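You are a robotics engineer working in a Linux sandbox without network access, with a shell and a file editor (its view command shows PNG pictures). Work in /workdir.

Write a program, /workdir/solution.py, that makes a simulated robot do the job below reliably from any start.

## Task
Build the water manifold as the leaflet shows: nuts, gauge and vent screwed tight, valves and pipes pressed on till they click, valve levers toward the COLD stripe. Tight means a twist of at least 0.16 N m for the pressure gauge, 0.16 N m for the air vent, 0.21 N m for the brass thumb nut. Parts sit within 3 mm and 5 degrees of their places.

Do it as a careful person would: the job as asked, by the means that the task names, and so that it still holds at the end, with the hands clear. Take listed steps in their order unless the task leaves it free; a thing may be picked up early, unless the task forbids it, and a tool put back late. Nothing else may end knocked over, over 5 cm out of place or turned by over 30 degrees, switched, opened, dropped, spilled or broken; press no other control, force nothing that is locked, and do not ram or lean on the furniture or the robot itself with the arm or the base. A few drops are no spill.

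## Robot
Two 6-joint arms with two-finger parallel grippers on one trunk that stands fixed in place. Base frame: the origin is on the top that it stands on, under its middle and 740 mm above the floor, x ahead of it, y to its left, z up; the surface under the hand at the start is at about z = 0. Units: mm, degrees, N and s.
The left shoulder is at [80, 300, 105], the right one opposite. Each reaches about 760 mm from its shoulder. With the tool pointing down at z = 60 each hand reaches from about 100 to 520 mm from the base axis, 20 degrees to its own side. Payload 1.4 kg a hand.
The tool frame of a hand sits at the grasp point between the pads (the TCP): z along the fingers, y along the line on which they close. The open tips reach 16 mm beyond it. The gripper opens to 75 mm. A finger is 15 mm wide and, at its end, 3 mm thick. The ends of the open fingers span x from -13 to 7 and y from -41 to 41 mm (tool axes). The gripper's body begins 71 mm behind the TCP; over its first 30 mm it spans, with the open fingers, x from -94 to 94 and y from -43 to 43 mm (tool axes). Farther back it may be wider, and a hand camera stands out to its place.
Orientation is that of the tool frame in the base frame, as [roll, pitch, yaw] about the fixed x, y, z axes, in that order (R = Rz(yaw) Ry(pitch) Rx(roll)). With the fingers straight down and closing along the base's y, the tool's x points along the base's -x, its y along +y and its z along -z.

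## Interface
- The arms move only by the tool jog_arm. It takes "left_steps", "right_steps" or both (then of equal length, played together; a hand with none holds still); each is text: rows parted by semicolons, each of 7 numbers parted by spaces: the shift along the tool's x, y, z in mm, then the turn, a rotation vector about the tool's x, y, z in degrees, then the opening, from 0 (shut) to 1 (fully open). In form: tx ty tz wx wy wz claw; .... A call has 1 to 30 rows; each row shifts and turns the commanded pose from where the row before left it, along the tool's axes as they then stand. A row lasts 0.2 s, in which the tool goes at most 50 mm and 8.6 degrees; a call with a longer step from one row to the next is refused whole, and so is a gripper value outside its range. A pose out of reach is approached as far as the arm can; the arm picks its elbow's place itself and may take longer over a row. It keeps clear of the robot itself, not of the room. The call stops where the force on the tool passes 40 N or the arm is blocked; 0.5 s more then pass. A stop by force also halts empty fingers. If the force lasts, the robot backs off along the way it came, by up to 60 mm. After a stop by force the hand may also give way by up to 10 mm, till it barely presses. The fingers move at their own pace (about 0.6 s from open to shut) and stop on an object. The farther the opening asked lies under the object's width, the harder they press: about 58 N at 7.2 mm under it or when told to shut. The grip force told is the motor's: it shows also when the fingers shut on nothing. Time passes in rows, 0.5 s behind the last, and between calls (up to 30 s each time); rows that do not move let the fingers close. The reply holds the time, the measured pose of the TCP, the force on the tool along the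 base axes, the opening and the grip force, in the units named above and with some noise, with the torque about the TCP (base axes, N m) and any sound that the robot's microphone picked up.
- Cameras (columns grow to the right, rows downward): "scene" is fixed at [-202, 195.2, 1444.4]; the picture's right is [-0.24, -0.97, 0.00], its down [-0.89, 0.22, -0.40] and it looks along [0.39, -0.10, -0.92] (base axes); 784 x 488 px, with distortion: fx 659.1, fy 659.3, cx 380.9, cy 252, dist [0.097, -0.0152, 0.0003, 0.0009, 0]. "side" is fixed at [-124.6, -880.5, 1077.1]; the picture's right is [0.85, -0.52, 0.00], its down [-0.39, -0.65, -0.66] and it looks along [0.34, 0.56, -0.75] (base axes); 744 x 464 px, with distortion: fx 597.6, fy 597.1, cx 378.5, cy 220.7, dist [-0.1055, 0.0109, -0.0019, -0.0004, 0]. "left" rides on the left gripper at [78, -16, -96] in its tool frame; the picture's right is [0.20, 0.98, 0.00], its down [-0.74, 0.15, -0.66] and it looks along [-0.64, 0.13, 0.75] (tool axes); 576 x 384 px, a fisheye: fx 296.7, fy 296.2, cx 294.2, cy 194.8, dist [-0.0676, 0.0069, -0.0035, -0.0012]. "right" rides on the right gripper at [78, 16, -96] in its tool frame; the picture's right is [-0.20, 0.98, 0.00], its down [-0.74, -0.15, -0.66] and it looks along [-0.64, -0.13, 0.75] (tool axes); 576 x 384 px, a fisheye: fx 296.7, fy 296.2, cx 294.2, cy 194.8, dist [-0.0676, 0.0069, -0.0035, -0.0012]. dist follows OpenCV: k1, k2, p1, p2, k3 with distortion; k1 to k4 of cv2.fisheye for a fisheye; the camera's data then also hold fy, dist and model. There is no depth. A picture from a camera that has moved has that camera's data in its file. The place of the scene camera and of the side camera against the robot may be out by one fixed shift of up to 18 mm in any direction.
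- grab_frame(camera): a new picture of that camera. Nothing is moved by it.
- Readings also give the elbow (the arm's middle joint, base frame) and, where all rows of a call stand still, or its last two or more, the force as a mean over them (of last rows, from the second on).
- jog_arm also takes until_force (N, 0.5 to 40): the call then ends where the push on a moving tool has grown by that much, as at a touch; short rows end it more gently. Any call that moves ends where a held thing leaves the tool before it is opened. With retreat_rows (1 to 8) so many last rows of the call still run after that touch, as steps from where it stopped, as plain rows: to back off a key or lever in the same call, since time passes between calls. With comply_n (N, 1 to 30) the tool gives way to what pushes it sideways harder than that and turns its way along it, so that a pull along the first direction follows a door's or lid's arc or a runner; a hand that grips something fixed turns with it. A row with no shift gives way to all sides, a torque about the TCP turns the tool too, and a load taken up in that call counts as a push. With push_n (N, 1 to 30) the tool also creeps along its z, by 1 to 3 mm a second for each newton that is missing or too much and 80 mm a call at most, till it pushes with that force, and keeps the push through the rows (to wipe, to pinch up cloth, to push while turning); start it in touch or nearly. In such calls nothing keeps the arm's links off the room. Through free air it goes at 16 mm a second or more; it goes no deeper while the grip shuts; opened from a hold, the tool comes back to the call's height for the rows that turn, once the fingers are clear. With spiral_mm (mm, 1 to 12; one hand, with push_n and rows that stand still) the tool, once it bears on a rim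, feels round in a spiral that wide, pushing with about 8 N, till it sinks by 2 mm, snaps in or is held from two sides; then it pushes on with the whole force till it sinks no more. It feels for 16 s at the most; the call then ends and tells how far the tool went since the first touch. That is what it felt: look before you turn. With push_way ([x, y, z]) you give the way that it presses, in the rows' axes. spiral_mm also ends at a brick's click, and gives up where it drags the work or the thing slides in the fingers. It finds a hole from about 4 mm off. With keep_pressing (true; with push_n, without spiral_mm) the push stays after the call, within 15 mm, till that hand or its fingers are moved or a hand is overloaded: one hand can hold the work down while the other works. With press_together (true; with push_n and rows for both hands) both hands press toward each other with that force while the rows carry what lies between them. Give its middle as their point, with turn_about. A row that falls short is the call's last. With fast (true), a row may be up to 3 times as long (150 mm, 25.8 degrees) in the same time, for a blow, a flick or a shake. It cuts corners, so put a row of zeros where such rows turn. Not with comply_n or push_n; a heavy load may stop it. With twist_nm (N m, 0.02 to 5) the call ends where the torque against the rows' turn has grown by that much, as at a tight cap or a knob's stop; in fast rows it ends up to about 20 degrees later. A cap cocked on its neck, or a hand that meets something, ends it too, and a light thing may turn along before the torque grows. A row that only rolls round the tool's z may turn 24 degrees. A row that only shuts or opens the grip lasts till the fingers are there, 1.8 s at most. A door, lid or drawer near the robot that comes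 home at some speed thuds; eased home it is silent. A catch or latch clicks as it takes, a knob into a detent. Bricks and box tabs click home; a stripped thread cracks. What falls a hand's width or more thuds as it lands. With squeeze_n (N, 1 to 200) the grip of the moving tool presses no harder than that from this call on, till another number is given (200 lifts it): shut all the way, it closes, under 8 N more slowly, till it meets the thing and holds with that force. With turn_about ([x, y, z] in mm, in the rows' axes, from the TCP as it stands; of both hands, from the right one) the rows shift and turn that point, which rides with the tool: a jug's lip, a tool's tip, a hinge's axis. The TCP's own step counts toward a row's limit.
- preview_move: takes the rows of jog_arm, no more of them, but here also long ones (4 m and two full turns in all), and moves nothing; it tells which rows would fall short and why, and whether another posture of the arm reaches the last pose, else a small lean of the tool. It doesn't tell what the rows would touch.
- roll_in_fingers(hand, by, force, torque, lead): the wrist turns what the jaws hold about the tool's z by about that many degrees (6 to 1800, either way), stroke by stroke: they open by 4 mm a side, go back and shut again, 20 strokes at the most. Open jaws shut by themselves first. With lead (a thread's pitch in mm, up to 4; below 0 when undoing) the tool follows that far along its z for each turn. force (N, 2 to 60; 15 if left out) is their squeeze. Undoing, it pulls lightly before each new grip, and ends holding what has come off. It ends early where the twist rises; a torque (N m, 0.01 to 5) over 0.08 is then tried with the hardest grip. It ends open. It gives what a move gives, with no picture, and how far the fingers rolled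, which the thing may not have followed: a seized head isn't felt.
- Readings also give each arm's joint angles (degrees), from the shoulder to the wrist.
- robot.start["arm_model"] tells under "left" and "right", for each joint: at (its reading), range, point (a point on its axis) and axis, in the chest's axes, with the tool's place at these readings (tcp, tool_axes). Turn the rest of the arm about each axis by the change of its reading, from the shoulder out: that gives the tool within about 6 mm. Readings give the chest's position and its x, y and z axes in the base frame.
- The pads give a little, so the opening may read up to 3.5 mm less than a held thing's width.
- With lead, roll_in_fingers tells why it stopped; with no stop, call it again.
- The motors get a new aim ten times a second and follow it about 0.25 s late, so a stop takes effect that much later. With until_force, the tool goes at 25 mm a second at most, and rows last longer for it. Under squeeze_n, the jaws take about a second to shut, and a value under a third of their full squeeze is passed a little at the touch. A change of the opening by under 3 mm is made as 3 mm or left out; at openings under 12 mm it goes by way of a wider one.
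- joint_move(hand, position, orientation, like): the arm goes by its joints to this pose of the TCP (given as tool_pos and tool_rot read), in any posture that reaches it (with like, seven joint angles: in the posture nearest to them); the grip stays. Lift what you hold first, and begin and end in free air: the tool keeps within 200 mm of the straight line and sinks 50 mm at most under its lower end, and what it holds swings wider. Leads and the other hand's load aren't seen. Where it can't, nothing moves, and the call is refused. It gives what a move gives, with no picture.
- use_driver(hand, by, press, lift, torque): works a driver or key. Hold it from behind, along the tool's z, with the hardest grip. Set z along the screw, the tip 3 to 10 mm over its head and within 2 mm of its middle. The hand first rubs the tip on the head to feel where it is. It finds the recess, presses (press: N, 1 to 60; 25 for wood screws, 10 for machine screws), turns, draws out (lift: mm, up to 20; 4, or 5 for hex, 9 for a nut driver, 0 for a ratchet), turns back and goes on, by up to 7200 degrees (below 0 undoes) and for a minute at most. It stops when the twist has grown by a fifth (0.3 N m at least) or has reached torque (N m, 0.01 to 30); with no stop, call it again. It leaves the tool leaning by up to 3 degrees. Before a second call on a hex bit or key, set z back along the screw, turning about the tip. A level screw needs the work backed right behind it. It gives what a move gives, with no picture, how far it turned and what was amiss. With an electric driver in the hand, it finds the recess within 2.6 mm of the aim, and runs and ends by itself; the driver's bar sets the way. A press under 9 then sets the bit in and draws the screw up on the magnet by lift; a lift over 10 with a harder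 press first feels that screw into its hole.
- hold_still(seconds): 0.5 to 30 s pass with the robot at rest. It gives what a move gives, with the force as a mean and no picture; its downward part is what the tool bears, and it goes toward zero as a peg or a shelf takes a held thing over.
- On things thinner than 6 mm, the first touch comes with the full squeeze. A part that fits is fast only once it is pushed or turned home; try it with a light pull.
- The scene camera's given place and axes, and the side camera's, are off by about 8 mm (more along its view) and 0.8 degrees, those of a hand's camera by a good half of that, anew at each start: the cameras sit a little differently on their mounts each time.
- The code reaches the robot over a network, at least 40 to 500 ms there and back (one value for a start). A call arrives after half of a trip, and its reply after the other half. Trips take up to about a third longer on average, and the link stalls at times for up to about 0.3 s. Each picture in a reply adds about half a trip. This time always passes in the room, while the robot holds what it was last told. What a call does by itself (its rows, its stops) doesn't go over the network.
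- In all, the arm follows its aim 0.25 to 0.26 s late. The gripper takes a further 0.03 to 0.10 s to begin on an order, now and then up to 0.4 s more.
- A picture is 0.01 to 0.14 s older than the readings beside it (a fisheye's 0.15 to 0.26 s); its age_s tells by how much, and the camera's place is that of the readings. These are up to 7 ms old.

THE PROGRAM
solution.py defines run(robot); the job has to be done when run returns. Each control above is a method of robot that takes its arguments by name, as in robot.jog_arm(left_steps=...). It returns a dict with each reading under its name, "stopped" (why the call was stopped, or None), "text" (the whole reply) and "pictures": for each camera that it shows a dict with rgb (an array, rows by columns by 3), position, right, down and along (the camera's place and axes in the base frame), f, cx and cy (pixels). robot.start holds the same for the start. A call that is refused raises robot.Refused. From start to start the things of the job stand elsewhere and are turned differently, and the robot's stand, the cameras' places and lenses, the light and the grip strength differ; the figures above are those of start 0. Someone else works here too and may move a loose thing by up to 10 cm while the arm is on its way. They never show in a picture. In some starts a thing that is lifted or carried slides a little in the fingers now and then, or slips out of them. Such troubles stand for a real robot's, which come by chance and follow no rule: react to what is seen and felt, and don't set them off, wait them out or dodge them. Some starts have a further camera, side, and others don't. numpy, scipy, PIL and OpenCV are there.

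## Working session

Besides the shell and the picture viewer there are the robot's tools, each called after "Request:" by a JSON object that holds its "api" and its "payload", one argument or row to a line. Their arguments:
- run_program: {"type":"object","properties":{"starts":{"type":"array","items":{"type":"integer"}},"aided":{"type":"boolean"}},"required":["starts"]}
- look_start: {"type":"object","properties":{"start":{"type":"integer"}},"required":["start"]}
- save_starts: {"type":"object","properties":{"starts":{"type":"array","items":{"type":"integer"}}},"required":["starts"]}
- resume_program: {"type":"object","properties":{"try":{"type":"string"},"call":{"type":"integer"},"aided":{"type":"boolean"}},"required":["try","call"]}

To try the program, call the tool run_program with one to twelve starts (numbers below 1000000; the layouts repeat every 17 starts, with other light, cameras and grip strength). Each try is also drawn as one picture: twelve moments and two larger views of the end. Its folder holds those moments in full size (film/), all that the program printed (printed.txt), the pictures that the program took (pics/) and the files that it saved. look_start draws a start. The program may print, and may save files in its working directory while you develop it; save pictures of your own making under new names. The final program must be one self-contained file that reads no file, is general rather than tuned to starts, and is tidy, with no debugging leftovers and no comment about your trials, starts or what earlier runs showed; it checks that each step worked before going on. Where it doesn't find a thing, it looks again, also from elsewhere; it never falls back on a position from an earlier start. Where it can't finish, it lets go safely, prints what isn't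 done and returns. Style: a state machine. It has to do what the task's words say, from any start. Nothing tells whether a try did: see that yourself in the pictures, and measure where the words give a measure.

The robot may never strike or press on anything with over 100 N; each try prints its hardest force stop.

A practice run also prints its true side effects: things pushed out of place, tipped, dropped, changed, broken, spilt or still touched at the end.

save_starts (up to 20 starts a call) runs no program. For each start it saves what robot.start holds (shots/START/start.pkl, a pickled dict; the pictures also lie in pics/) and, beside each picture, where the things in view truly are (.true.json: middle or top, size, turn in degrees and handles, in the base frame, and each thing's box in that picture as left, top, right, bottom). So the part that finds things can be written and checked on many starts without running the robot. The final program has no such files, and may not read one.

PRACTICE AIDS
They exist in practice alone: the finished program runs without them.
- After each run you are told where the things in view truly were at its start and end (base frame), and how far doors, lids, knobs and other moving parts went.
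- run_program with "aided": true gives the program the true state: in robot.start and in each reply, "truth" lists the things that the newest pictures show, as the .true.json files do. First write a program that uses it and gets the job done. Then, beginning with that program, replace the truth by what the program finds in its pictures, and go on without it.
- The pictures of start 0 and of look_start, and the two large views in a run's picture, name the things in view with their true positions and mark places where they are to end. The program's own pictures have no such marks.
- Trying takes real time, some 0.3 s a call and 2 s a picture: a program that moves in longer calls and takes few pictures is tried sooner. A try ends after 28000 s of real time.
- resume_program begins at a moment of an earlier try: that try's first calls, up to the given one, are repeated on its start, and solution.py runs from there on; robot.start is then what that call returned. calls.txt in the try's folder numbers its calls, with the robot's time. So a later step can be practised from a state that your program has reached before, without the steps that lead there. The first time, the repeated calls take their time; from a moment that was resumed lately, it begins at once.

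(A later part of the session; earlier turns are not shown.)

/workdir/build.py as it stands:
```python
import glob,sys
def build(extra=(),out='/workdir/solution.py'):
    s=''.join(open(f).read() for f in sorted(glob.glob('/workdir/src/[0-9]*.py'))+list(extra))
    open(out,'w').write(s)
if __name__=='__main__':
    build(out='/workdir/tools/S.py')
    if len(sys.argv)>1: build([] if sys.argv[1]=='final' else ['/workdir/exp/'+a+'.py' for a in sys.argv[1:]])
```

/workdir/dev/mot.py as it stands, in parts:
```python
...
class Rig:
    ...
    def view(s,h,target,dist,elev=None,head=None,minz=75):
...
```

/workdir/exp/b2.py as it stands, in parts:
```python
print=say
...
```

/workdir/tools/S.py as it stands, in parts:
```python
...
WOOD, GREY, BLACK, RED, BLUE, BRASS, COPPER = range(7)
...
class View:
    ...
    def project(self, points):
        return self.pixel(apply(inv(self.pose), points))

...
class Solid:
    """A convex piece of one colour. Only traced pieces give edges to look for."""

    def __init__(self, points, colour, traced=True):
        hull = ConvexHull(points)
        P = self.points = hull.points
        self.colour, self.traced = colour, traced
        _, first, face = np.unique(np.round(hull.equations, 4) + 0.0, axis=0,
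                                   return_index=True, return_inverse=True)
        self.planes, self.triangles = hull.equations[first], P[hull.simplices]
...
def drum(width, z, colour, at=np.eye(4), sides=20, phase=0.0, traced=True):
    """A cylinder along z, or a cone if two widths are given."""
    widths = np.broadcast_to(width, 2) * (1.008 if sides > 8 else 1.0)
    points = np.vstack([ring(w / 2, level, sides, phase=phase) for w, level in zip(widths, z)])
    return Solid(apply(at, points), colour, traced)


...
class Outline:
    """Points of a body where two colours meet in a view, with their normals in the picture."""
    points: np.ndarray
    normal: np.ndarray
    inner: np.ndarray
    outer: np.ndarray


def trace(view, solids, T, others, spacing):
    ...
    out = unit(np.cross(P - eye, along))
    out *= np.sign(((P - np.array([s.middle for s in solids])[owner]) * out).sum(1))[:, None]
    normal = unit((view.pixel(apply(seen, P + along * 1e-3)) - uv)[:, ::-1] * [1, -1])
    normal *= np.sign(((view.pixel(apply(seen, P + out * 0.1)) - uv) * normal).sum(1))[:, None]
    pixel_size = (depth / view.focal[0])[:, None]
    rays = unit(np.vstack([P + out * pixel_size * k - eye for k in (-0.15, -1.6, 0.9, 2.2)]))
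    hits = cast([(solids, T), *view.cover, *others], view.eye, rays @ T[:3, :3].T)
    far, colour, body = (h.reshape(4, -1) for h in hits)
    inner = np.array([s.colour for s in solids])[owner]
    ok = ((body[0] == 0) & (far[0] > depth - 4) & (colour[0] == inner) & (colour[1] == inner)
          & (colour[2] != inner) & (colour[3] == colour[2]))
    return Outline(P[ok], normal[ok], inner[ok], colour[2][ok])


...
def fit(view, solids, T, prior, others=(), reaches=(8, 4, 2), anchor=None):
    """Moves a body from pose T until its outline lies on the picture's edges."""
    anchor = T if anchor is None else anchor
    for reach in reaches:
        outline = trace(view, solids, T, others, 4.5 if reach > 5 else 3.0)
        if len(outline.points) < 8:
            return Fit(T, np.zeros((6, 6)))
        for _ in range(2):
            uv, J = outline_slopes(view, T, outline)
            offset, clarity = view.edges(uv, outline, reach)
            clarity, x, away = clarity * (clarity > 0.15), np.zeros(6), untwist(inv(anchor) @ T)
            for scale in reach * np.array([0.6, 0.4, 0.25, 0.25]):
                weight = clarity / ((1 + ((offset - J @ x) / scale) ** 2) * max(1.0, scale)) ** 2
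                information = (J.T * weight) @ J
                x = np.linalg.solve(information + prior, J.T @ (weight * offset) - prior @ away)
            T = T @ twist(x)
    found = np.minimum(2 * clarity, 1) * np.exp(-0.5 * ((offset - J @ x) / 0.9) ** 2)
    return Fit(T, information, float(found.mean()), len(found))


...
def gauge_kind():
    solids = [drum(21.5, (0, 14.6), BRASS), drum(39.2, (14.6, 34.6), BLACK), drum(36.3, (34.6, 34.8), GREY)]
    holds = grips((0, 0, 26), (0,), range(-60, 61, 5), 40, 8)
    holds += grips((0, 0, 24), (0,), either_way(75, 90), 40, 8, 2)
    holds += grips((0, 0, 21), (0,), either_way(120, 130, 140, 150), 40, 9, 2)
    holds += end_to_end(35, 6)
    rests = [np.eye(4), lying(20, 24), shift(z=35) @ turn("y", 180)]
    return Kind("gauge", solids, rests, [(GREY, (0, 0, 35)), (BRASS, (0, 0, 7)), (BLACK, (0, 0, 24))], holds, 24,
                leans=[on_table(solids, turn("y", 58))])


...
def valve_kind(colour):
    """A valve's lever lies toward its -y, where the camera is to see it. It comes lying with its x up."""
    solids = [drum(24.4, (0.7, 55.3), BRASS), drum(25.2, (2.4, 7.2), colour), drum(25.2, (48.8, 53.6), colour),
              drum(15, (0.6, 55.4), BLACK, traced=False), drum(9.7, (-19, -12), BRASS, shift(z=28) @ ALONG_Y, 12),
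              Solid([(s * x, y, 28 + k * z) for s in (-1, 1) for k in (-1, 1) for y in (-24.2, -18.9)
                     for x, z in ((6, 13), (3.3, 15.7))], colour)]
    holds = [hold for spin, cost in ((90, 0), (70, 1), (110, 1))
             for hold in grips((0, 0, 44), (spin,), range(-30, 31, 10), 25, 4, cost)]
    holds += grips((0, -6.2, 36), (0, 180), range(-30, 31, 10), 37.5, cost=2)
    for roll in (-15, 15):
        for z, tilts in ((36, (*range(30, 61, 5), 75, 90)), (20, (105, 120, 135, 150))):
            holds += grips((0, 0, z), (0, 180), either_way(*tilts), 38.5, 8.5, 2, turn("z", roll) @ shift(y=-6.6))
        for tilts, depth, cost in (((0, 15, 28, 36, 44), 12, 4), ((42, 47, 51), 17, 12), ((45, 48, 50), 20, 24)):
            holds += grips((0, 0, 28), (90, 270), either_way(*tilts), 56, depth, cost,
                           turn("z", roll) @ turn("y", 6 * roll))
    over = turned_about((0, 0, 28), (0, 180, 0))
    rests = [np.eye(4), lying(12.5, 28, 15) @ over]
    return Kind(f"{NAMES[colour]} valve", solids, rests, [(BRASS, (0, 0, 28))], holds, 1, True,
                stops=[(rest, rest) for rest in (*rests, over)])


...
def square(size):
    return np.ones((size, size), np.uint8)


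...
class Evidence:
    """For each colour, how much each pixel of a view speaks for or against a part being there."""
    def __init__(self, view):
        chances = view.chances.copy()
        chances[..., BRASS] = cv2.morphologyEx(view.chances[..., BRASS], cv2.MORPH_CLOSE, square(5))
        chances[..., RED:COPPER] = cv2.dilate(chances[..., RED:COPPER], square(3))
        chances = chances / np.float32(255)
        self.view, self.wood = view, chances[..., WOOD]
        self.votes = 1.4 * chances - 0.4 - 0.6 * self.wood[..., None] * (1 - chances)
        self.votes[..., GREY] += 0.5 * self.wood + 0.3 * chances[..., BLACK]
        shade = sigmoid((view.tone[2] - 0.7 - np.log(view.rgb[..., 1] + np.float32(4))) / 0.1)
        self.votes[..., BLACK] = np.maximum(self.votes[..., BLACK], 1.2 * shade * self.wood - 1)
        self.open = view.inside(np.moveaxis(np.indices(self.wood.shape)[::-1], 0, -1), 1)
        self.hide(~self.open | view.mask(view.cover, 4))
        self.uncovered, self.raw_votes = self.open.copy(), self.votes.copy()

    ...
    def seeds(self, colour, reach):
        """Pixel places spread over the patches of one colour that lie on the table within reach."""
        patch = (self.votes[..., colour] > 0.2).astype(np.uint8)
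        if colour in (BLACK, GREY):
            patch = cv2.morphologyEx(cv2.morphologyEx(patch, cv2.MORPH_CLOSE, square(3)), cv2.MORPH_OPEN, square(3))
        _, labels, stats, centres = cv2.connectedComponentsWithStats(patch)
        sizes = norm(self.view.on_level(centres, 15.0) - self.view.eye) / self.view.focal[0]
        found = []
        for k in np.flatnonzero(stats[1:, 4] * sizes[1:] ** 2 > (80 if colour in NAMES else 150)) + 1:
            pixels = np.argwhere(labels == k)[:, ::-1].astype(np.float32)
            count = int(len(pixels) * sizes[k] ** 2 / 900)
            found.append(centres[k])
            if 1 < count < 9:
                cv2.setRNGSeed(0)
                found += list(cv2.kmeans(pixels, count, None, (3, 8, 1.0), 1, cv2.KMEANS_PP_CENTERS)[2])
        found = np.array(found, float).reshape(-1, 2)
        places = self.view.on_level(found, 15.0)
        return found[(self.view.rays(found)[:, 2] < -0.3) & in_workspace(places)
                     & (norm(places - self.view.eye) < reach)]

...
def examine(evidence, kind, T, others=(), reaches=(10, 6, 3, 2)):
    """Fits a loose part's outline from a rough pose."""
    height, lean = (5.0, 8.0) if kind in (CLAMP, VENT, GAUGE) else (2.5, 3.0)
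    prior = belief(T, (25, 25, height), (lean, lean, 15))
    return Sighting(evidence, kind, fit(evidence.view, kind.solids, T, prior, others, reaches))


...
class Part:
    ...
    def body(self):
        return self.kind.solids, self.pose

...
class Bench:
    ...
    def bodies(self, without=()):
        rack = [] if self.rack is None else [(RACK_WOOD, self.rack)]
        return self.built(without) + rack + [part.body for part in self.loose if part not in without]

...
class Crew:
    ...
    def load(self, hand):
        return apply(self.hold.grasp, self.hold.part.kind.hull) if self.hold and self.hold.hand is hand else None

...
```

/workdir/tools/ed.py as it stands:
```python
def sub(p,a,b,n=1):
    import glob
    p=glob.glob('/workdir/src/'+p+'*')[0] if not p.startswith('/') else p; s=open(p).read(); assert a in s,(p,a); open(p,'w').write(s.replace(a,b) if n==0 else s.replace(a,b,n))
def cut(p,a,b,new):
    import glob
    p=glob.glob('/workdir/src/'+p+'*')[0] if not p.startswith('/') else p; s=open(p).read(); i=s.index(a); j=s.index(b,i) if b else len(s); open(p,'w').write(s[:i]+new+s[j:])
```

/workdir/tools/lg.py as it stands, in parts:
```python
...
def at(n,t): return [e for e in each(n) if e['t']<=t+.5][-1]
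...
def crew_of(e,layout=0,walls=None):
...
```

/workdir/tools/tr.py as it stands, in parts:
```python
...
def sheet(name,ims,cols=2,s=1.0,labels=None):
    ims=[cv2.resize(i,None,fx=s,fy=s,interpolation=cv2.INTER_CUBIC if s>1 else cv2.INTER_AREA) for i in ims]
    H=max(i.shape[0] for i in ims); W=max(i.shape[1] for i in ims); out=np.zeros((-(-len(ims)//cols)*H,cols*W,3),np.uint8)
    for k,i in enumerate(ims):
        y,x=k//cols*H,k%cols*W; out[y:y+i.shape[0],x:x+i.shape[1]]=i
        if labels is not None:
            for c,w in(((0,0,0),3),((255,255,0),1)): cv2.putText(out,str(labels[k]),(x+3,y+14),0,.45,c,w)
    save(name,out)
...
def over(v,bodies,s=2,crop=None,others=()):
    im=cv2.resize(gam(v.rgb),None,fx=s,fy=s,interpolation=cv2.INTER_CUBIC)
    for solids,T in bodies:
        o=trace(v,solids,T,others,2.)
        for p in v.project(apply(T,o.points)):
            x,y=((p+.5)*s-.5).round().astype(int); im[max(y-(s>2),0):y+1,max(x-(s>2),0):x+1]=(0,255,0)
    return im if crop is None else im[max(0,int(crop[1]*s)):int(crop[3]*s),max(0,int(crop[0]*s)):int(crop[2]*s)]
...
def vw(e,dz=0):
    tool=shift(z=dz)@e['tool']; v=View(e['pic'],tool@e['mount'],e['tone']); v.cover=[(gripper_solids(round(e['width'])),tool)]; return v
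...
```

```bash
cd /workdir/tools && cat > /tmp/e1.py <<'E'
import sys; sys.path.insert(0,'/workdir/tools')
from ed import *
sub('03','''    """A convex piece of one colour. Only traced pieces give edges to look for."""''','''    """A convex piece of one colour. Its edges count toward a fit's score as much as it is traced."""''')
sub('03','''    inner: np.ndarray
    outer: np.ndarray
''','''    inner: np.ndarray
    outer: np.ndarray
    weight: np.ndarray
''')
sub('03','''    inner = np.array([s.colour for s in solids])[owner]
    ok = ((body[0] == 0) & (far[0] > depth - 4) & (colour[0] == inner) & (colour[1] == inner)
          & (colour[2] != inner) & (colour[3] == colour[2]))
    return Outline(P[ok], normal[ok], inner[ok], colour[2][ok])''','''    inner, weight = (np.array([getattr(s, name) for s in solids])[owner] for name in ("colour", "traced"))
    rimmed = (inner == GREY) & (colour[2] == BLACK) & (colour[3] < 0) & (body[2] == 0)
    ok = ((body[0] == 0) & (far[0] > depth - 4) & (colour[0] == inner) & (colour[1] == inner)
          & (colour[2] != inner) & ((colour[3] == colour[2]) | rimmed))
    return Outline(P[ok], normal[ok], inner[ok], colour[3][ok], weight[ok] * 1.0)''')
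sub('03','float(found.mean())','float(np.average(found, weights=outline.weight))')
sub('04','''    solids = [drum(21.5, (0, 14.6), BRASS), drum(39.2, (14.6, 34.6), BLACK), drum(36.3, (34.6, 34.8), GREY)]''','''    solids = [drum(21.5, (0, 14.6), BRASS), drum(39.2, (14.6, 34.6), BLACK, traced=0.3),
              drum(36.3, (34.6, 34.8), GREY)]''')
sub('04','drum(15, (0.6, 55.4), BLACK, traced=False)','drum(15, (0.6, 55.4), WOOD, traced=False)')
sub('07','''        chances[..., BRASS] = cv2.morphologyEx(view.chances[..., BRASS], cv2.MORPH_CLOSE, square(5))''','''        brass = cv2.add(view.chances[..., BRASS], view.chances[..., COPPER] // 2)
        chances[..., BRASS] = cv2.morphologyEx(brass, cv2.MORPH_CLOSE, square(5))''')
sub('07','if 1 < count < 9:','if 1 < count < min(9, len(pixels)):')
E
python /tmp/e1.py && cd .. && python build.py lab >/dev/null && cd tools && python t51.py
```

```text
clamp^ 19 share [0.65 0.75 0.85 0.91] fit [0.41 0.49 0.63 0.75] sure 0.79 clear 0.95 err 2.2 | off 4 of them clear 0
clamp_ 11 share [0.63 0.64 0.83 0.87] fit [0.11 0.25 0.47 0.66] sure 0.55 clear 0.73 err 3.7 | off 3 of them clear 1
gauge^ 36 share [0.53 0.56 0.61 0.63] fit [0.57 0.61 0.74 0.75] sure 0.94 clear 1.00 err 1.8 | off 1 of them clear 0
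nut^ 20 share [0.86 0.87 0.89 0.9 ] fit [0.62 0.7  0.81 0.85] sure 1.00 clear 1.00 err 2.2 | off 11 of them clear 1
nut_ 7 share [-0.4  -0.4  -0.29  0.83] fit [0.   0.   0.14 0.28] sure 0.29 clear 0.29 err 5.9 | off 0 of them clear 0
valve^ 36 share [0.47 0.5  0.64 0.76] fit [0.4  0.43 0.6  0.66] sure 0.75 clear 0.92 err 1.7 | off 0 of them clear 0
valve_ 126 share [0.25 0.7  0.86 0.91] fit [0.25 0.58 0.69 0.73] sure 0.94 clear 0.99 err 2.2 | off 6 of them clear 5
vent^ 4 share [0.88 0.89 0.89 0.89] fit [0.69 0.7  0.73 0.75] sure 1.00 clear 1.00 err 2.0 | off 0 of them clear 0
vent_ 27 share [0.62 0.81 0.94 0.95] fit [0.48 0.66 0.75 0.8 ] sure 0.96 clear 1.00 err 1.7 | off 1 of them clear 0
```

```bash
cd /workdir/tools && cat > t52.py <<'E'
from lg import *
out=pickle.load(open('/tmp/out51.pkl','rb'))
bad=[o for o in out if (o[6]<9 and (o[5]<.5 or o[4]<.42)) or (o[6]>=9 and o[4]>.38 and o[5]>.45)]
print(len(bad)); ims=[];lab=[]
for o in bad[:36]:
    e=at(o[1],o[2]); C=crew_of(e,int(o[1][9:])); v=vw(e); p=C.bench.loose[o[3]]; ev=Evidence(v); s=examine(ev,p.kind,p.pose,C.bench.bodies([p]))
    u=v.project(s.centre); r=max(50,p.kind.radius*300/o[7]*1.2); a=over(v,[(p.kind.solids,s.pose)],2,(u[0]-r,u[1]-r,u[0]+r,u[1]+r))
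    ims.append(cv2.resize(a,None,fx=220/max(a.shape),fy=220/max(a.shape))); lab.append(f'{o[1][9:]} {o[2]} {o[0]} {o[4]:.2f} {o[5]:.2f} {o[6]:.0f}')
sheet('a',ims,7,1,lab)
E
python t52.py
```

```text
23
```

View /workdir/v/a.png

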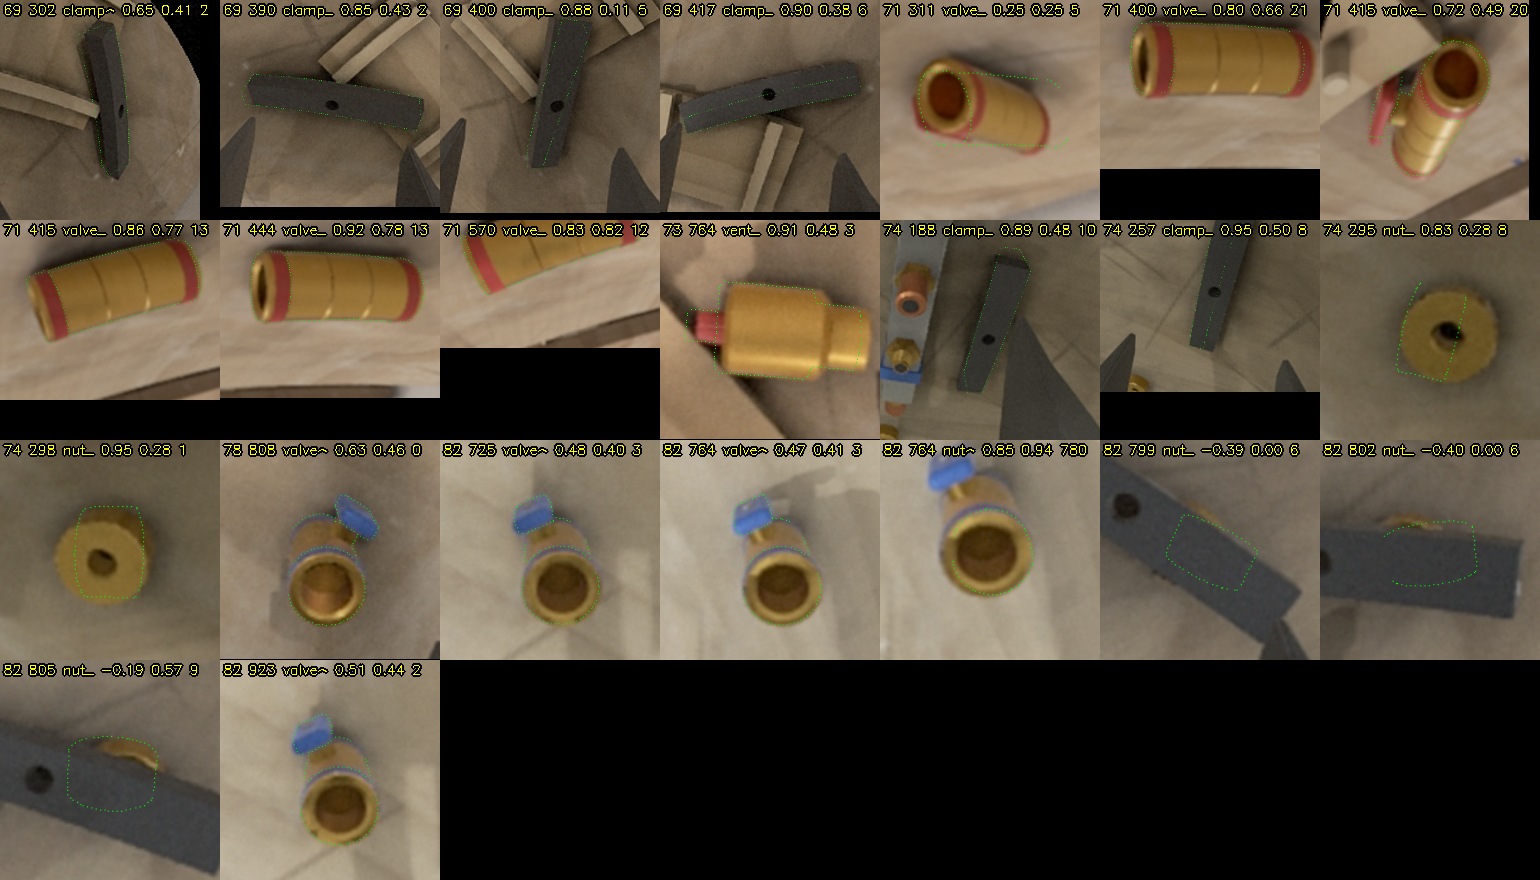

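```bash
cd /workdir/tools && cat t40.py; python t40.py 015_start71 316 324 | cut -c1-210; python t40.py 015_start71 364 374| cut -c1-210;  python t40.py 015_start71 274 284| cut -c1-210; cat ../src/06_hand.py
```

```text
from lg import *
n,t0,t1=sys.argv[1],float(sys.argv[2]),float(sys.argv[3])
n=int(n) if n.isdigit() else n
np.set_printoptions(precision=1,suppress=True,linewidth=200)
for e in each(n,'trace'):
    if t0<=e['t']<=t1:
        side=SIDE[e['hand']]; qa=inverse(side,e['aim'])
        print(round(e['t'],1),e['hand'][0],e['by'][-2:],'q',e['q'],'aim-q',qa-e['q'],'tool',e['tool'][:3,3],'w',e['r']['grip_width'],'F',e['r']['wrist_force'],e['text'][:2] if e['text'] else '')
316.4 r ['take', 'settle'] q [-55.4  51.2  50.4  30.1  92.4  -2.2] aim-q [0.7 4.3 1.2 0.1 1.2 0. ] tool [ 417.5 -818.4   77.6] w 75.0 F [-1.8, -0.3, 13.5] 
318.6 r ['take', 'glide'] q [-55.3  49.9  53.1  26.8  92.2  -2. ] aim-q [ 0.7  6.2  3.2 -1.4  1.5 -1.1] tool [ 420.1 -819.8   80.8] w 75.0 F [-0.9, -1.3, 19.4] 
320.2 r ['withdraw', 'relax'] q [-55.4  49.5  52.8  27.2  91.9  -2. ] aim-q [ 0.1  0.4  0.3 -0.4  0.3 -0. ] tool [ 420.7 -819.1   85.9] w 75.0 F [-2.9, 2.6, 1.3] 
321.2 r ['withdraw', 'set_opening'] q [-55.4  49.5  52.7  27.2  91.8  -2. ] aim-q [ 0.1  0.4  0.4 -0.5  0.4  0. ] tool [ 421.  -819.    86.1] w 75.0 F [-1.7, 0.5, 1.6] 
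323.2 r ['withdraw', 'glide'] q [-55.4  51.2  50.1  30.2  92.4  -2.4] aim-q [ 0.1  2.9  0.2  0.6  0.8 -0.5] tool [ 418.2 -818.5   79.7] w 75.0 F [-5.1, 5.0, 4.4] 
364.7 r ['take', 'settle'] q [-55.   51.   55.9  26.   93.2  -2.7] aim-q [ 0.3  1.1  0.4 -0.5  0.2  0.7] tool [ 415.2 -813.3   52.3] w 75.0 F [-2.6, 2.6, 1.4] 
367.4 r ['take', 'settle'] q [-55.   51.3  55.6  26.1  93.1  -2.6] aim-q [ 0.3  1.1  0.7 -0.6  0.3  0.7] tool [ 415.9 -813.5   50.5] w 75.0 F [0.7, -5.6, 4.5] 
369.1 r ['take', 'glide'] q [-55.1  52.   59.2  21.6  93.3  -3.3] aim-q [ 0.4  1.4  1.  -0.9  0.1  1.2] tool [ 415.7 -814.6   30.5] w 75.0 F [2.4, -6.0, 4.1] 
370.2 r ['withdraw', 'relax'] q [-55.2  52.   59.1  21.7  93.3  -3.3] aim-q [ 0.   0.   0.1 -0.2 -0.1  0. ] tool [ 415.4 -814.5   30.6] w 75.0 F [-4.6, 4.2, -1.3] 
371.3 r ['withdraw', 'set_opening'] q [-55.2  52.   59.1  21.8  93.3  -3.3] aim-q [ 0.1 -0.   0.1 -0.2 -0.1  0. ] tool [ 415.4 -814.6   30.7] w 75.0 F [-2.1, 2.9, -0.7] 
372.9 r ['withdraw', 'glide'] q [-55.2  51.8  55.4  26.2  93.3  -2.5] aim-q [ 0.1 -0.7 -0.1  0.1 -0.   0.4] tool [ 415.5 -813.6   46.7] w 75.0 F [-2.5, 1.7, -1.8] 
274.4 r ['withdraw', 'glide'] q [  2.6   4.3 111.7  61.7  91.3  -0.1] aim-q [ 0.1 -0.2 -1.4  0.7  0.   0.1] tool [ 310.  -292.3   74.9] w 45.8 F [0.3, -1.0, -2.4] 
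282.3 r ['go', 'follow'] q [-44.2  67.1  21.4  37.7  86.9 -24.2] aim-q [-0.3  3.5 -7.4  3.7 -0.1  0.1] tool [ 546.5 -775.5   88.5] w 74.8 F [-4.2, 5.1, -1.1] 
283.4 r ['follow', 'anchor'] q [-44.2  67.5  22.6  37.4  87.  -24.2] aim-q [-0.1 -0.4 -1.2  0.3 -0.1 -0. ] tool [ 545.2 -774.4   76.7] w 74.8 F [3.9, -5.1, -0.2] 


# ------------------------------------------------------------------------------------- hands

FULL_OPENING = 75
FRICTION_LEAD = np.array([0.25, 0.49, 0.52, 0.38, 0.36, 0.39])
DOWNWARD = np.array([1.0, 1.0, 1.0, -1.0, 1.0, 1.0])
STIFFNESS = np.radians([80.0, 80.0, 80.0, 10.0, 10.0, 10.0])
MOST_DROOP = np.array([0.8, 1.4, 1.8, 1.8, 1.2, 1.0])
RUN_UP = np.array([6.0, 4.0, 2.7, 1.3, 0.5, 0.0])


class Setback(Exception):
    """A step did not come off; the state machine looks again and starts that part anew."""


class Astray(Setback):
    """The plate is not where it was."""


class Hand:
    """One arm with its gripper and camera."""

    def __init__(self, robot, name):
        self.robot, self.name, self.side = robot, name, SIDE[name]
        self.arm, self.opening, self.slack = Arm(self.side), FULL_OPENING, 0.0
        self.reply, self.rested, self.clicks, self.calibrated = robot.start, True, 0, False
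        self.aim, self.adrift = self.read_pose(), False
        self.q = inverse(self.side, self.aim)
        self.carry(0.0, np.zeros(3))
        picture = robot.start["pictures"][name]
        self.mount, self.tone = inv(self.aim) @ given_pose(picture), wood_tone([picture["rgb"]])
        self.lens = View(picture, self.mount, self.tone)
        self.blind = self.lens.mask([(gripper_solids(FULL_OPENING), np.eye(4))], 6).astype(np.uint8)

    def reading(self, what):
        return self.reply[f"{self.name}_{what}"]

    def read_pose(self):
        T = shift(*self.reading("tool_pos"))
        T[:3, :3] = Rotation.from_euler("xyz", self.reading("tool_rot"), degrees=True).as_matrix()
        return T

    @property
    def tool(self):
        return self.arm.tool(self.q, self.slack)

    @property
    def width(self):
        return float(self.reading("grip_width"))

    def carry(self, weight, centre):
        """Allows from now on for a weight that hangs at a point of the tool."""
        self.weight, self.centre, self.droop, self.strain = weight, centre, np.zeros(6), np.zeros(6)

    def strain_for(self, q, force, point):
        """How far the soft joints' aims must lie beyond them to exert a force at a point of the tool."""
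        return jacobian(self.side, q + self.arm.zeros, point)[:, :3] @ force / STIFFNESS

    def allowance(self, q):
        return self.droop + self.strain_for(q, UP * self.weight, self.centre)

    def note(self, reply):
        self.reply = reply
        q = inverse(self.side, self.read_pose())
        moved, self.q = q - self.q, q
        self.slack = float(np.clip(self.slack - moved[0] / Arm.PLAY[0], -1, 1))
        heard = reply["text"].partition("heard:")[2].partition("\n")[0]
        self.clicks += "snap" in heard or "click" in heard

    def rows(self, poses):
        """The text that takes the commanded pose through these read poses."""
        steps = [np.r_[untwist(inv(A) @ B), self.opening / FULL_OPENING]
                 for A, B in itertools.pairwise([self.aim, *poses])]
        return "; ".join(" ".join(f"{value:.4f}" for value in step) for step in steps)

    def play(self, poses, rest=False, **options):
        """Runs through read poses, and tells why that stopped early, if it did."""
        poses, self.rested = np.array([*poses, *[poses[-1]] * 2 * rest]), False
        for some in (poses[first:first + 30] for first in range(0, len(poses), 30)):
            steps = {f"{self.name}_steps": self.rows(some)}
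            try:
                if self.huddled(some) and "fall short" in self.robot.preview_move(**steps)["text"]:
                    self.arm.wariness += 4
                    raise Setback(f"the {self.name} arm would meet the robot")
                reply = self.robot.jog_arm(**steps, **options)
            except self.robot.Refused as refusal:
                raise Setback(f"a move of the {self.name} arm was refused") from refusal
            self.aim = some[-1]
            self.note(reply)
            if reply["stopped"]:
                self.aim, self.strain, self.adrift = self.read_pose(), np.zeros(6), False
                return reply["stopped"]
            if "out of reach" in reply["text"]:
                self.anchor()
                return "it is out of reach"
        self.rested = rest
        return None

    def huddled(self, poses):
        """Whether the tool moves close to the robot's own body."""
        places = poses[:, :3, 3]
        near = min(norm(places - shoulder(self.side)).min(), norm(places[:, :2] - MAST).min() + 50) < 230
        return near and max(gap(self.aim, poses[-1])) > 3

    def anchor(self):
        """Makes sure of the commanded pose again, which the robot has changed on its own."""
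        self.aim, self.strain, self.adrift = self.read_pose(), np.zeros(6), True
        with contextlib.suppress(self.robot.Refused):
            self.note(self.robot.joint_move(hand=self.name, position=self.reading("tool_pos"),
                                            orientation=self.reading("tool_rot"), like=self.reading("joint angles")))
            self.adrift = False

    def set_opening(self, opening):
        self.opening = opening
        self.play([self.aim])

    def paced(self, q, speeds):
        """Read poses along a close-set joint path, one a row, at speeds in mm a row."""
        T = forward(self.side, q)
        step = inv(T[:-1]) @ T[1:]
        turns = np.degrees(Rotation.from_matrix(step[:, :3, :3]).magnitude())
        along = np.r_[0, np.cumsum(np.maximum(norm(step[:, :3, 3]), 4.6 * turns) + 1e-6)]
        limits = np.broadcast_to(speeds, len(q)).astype(float)
        limits[[0, -1]] = 10.0
        speeds = np.sqrt((limits ** 2 + 36 * np.abs(along[:, None] - along)).min(1))
        rows = np.r_[0, np.cumsum(np.diff(along) / speeds[1:])]
        marks = np.linspace(0, rows[-1], int(rows[-1]) + 2)[1:]
        return list(forward(self.side, np.stack([np.interp(marks, rows, joint) for joint in q.T], 1)))

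    def follow(self, waypoints, roomy):
        """Moves along a joint path, fast where the given test finds room and slowly elsewhere."""
        way = np.sign(waypoints[-1] - next(
            (q for q in waypoints[::-1] if travel_cost(q, waypoints[-1]) > 1), waypoints[-1]))
        q = close_set([inverse(self.side, self.aim), *waypoints[1:-1],
                       waypoints[-1] + way * FRICTION_LEAD + self.allowance(waypoints[-1])])
        self.strain = np.zeros(6)
        stopped = self.play(self.paced(q, np.where(roomy(q), 80.0, 24.0)), rest=True, fast=True)
        short = travel_cost(self.q, waypoints[-1]) > 45
        if not stopped and (short or self.adrift):
            self.anchor()
        if stopped or short:
            raise Setback(f"the {self.name} arm did not get there: {stopped or 'it fell short'}")

    def joints_for(self, goal, slack):
        wanted = self.arm.exact(goal, slack)
        if self.arm.room(wanted) < 0:
            raise Setback(f"the {self.name} arm does not reach")
        return wanted

    def steer(self, aims, **options):
        """Runs through joint aims, one a row, with rows put in between where they lie too far apart."""
        aims = np.clip(aims, LIMITS[:, 0] + 0.3, LIMITS[:, 1] - 0.3)
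        rows, before = [], inverse(self.side, self.aim)
        for q in aims:
            distance, angle = gap(forward(self.side, before), forward(self.side, q))
            count = int(max(distance / 42, angle / 8.2) / (2.5 if options.get("fast") else 1)) + 1
            rows += list(np.linspace(before, q, count + 1)[1:])
            before = q
        return self.play(list(forward(self.side, np.array(rows))), **options)

    def glide(self, goal, mm=8.0, **options):
        """Takes the tool straight to a world pose, so many mm a row, and tells why it stopped early."""
        wanted = self.joints_for(goal, self.slack)
        change, held = wanted - self.q, inverse(self.side, self.aim) - self.strain
        lead, still = np.sign(change) * FRICTION_LEAD + self.allowance(wanted), self.q + self.allowance(wanted)
        moving, self.strain = np.abs(change) > 0.25, np.zeros(6)
        held = np.clip(held, still - FRICTION_LEAD, still + FRICTION_LEAD)
        start, end = (forward(self.side, np.where(moving, q + lead, held)) for q in (self.q, wanted))
        move = untwist(inv(start) @ end)
        count = int(max(norm(move[:3]) / mm, norm(move[3:]) / 4)) + 1
        poses = np.array([start @ twist(move * k / count) for k in range(1, count + 1)])
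        return self.steer(inverse(self.side, poses), **options)

    def exert(self, forces, point, **options):
        """Bears on what the tool touches with these forces, one a row, without turning."""
        base = inverse(self.side, self.aim) - self.strain
        strains = np.array([self.strain_for(self.q, force, point) for force in forces])
        self.strain = strains[-1]
        return self.steer(base + strains, **options)

    def relax(self):
        """Lets the joints' aims come to where the joints are, so that nothing springs on opening."""
        self.strain = np.zeros(6)
        self.steer(np.linspace(inverse(self.side, self.aim), self.q, 3)[1:])

    def sweep(self, tools, push=0.0, **options):
        """Lets the fingers come to their opening, then runs through world poses, pushing down."""
        q = np.array([self.joints_for(T, 0.0) for T in tools])
        aims = q + np.sign(np.gradient(q, axis=0)) * FRICTION_LEAD + self.droop
        aims += [self.strain_for(posture, -UP * push, np.zeros(3)) for posture in q]
        self.strain = np.zeros(6)
        return self.steer([inverse(self.side, self.aim), *aims[1:], q[-1] + self.droop], **options)

    def settle(self, goal, within=1.2, tries=3):
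        """Comes to a pose with a slow run-up of all joints, which friction upsets least."""
        wanted = self.joints_for(goal, -1.0)
        for _ in range(tries):
            path = wanted + self.allowance(wanted) + DOWNWARD * FRICTION_LEAD * (1 - RUN_UP[:, None])
            path = np.clip(path, LIMITS[:, 0] + 0.3, LIMITS[:, 1] - 0.3)
            lead_in = self.paced(close_set([inverse(self.side, self.aim), path[0]]), 30.0)
            if self.play(lead_in + list(forward(self.side, path))):
                raise Setback(f"the {self.name} hand met something")
            miss = self.tool[:3, 3] - goal[:3, 3]
            if norm(miss * [1, 1, 0.4]) < within:
                break
            learnt = np.array([0.3, 0.6, 0.6, 0.6, 0.4, 0.4]) * (wanted - self.q)
            self.droop = np.clip(self.droop + learnt, -MOST_DROOP, MOST_DROOP)
        return miss

    def picture(self):
        if not self.rested:
            self.play([self.aim])
        return self.robot.grab_frame(camera=self.name)["pictures"][self.name]

    def view_of(self, picture, q, slack):
        tool = self.arm.tool(q, slack)
        view = View(picture, tool @ self.mount, self.tone)
        view.cover = [(gripper_solids(round(self.width)), tool), *arm_bodies(self.side, q)[:2]]
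        return view

    def coverage(self, q, points):
        """For each of many postures, how well the camera makes out parts at these points."""
        cameras = self.arm.frames(q)[-1] @ self.mount
        uv = self.lens.pixel(apply(inv(cameras), points))
        shows = self.lens.inside(uv, 20) & (sample(self.blind, uv) == 0)
        return shows * sight_value(cameras[:, None, :3, 3], points)

    def find_mount(self, pictures):
        """Places the camera on the hand by the open fingers, which stand still in its pictures."""
        self.tone = wood_tone([p["rgb"] for p in pictures])
        steady = np.mean([p["rgb"] for p in pictures], 0).astype(np.uint8)
        view = View({**pictures[0], "rgb": steady}, self.mount, self.tone)
        light = np.log(steady[..., 1] + 4.0)
        dark = sigmoid((np.percentile(light[200:300, 120:460], 30) + 0.3 - light) / 0.08)
        view.set_colours(np.eye(7)[WOOD] * (1 - dark[..., None]) + np.eye(7)[BLACK] * dark[..., None])
        fingers = fit(view, gripper_solids(FULL_OPENING), np.eye(4), belief(np.eye(4), 4, 0.5),
                      reaches=(20, 12, 8, 5, 3, 2, 2))
        if fingers.score > 0.6:
            self.mount = inv(fingers.pose) @ self.mount
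        return fingers.score > 0.6


class Calibration:
    """A Kalman filter over the errors of both arms and the plate's place, fed with plate views."""

    def __init__(self, hands, plate):
        self.hands = hands
        self.state = np.r_[Arm.USUAL, Arm.USUAL, plate[:2, 3], heading(plate[:3, 0])]
        self.covariance = np.diag(np.r_[Arm.SPREAD, Arm.SPREAD, 50, 50, 10] ** 2)

    @staticmethod
    def plate_of(state):
        return shift(*state[24:26]) @ turn("z", state[26])

    @property
    def plate(self):
        return self.plate_of(self.state)

    def loosen(self, mm, degrees, plate=None):
        """Allows for the plate having been moved."""
        self.covariance[24:, 24:] += np.diag([mm, mm, degrees]) ** 2
        if plate is not None:
            self.state[24:] = np.r_[plate[:2, 3], heading(plate[:3, 0])]

    def update(self, hand, q, slack, view, found):
        first = 12 * self.hands.index(hand)
        used = np.r_[first:first + 12, 24:27]
        measured = inv(view.pose) @ found.pose

        def miss(state):
            camera = Arm(hand.side, state[first:first + 12]).tool(q, slack) @ hand.mount
            return untwist(inv(self.plate_of(state)) @ camera @ measured)

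        lever = np.eye(6)
        lever[:3, 3:] = np.radians(np.cross(inv(measured)[:3, 3], np.eye(3)).T)
        noise = (np.linalg.inv(found.information + np.eye(6) * 1e-4)
                 + lever @ np.diag([0.45] * 3 + [0.13] * 3) ** 2 @ lever.T)
        state, steps = self.state, np.eye(27)
        for _ in range(3):
            error, J = miss(state), np.zeros((6, 27))
            J[:, used] = np.stack([(miss(state + 0.01 * steps[k]) - error) * 100 for k in used], 1)
            spread = J @ self.covariance @ J.T + noise
            surprise = error + J @ (self.state - state)
            if surprise @ np.linalg.solve(spread, surprise) > 40:
                self.loosen(3, 1)
                spread = J @ self.covariance @ J.T + noise
            gain = self.covariance @ J.T @ np.linalg.inv(spread)
            state = self.state - gain @ surprise
        if surprise @ np.linalg.solve(spread, surprise) > 100:
            return False
        self.state, self.covariance = state, self.covariance - gain @ spread @ gain.T
        for k, each in enumerate(self.hands):
            each.arm = Arm(each.side, state[12 * k:12 * k + 12])
        return True


def sight_value(eye, points):
    """How well parts at these points of the table can be made out from a camera's place."""
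    distance = norm(points - eye)
    return np.clip((eye[..., 2] / distance - 0.45) / 0.3, 0, 1) * np.clip((620 - distance) / 220, 0, 1)


def viewpoints(arm, target, distance):
    """Postures whose camera sees a point between the fingertips, and how steeply each looks down."""
    yaw, tilt, way = grid(range(-180, 180, 15), (0, 12, 24, 36, 50, 65), range(-90, 91, 30)).T
    outward = heading(np.asarray(target) - shoulder(arm.side))
    T = turn("z", outward + way) @ turn("y", 180 - tilt) @ turn("z", yaw)
    sight = T[:, :3, :3] @ unit([-0.43, 0.1 * arm.side, 0.9])
    T[:, :3, 3] = target - sight * distance - T[:, :3, :3] @ [78, -16 * arm.side, -96]
    return arm.solve(T), angle_between(sight, -UP)
```

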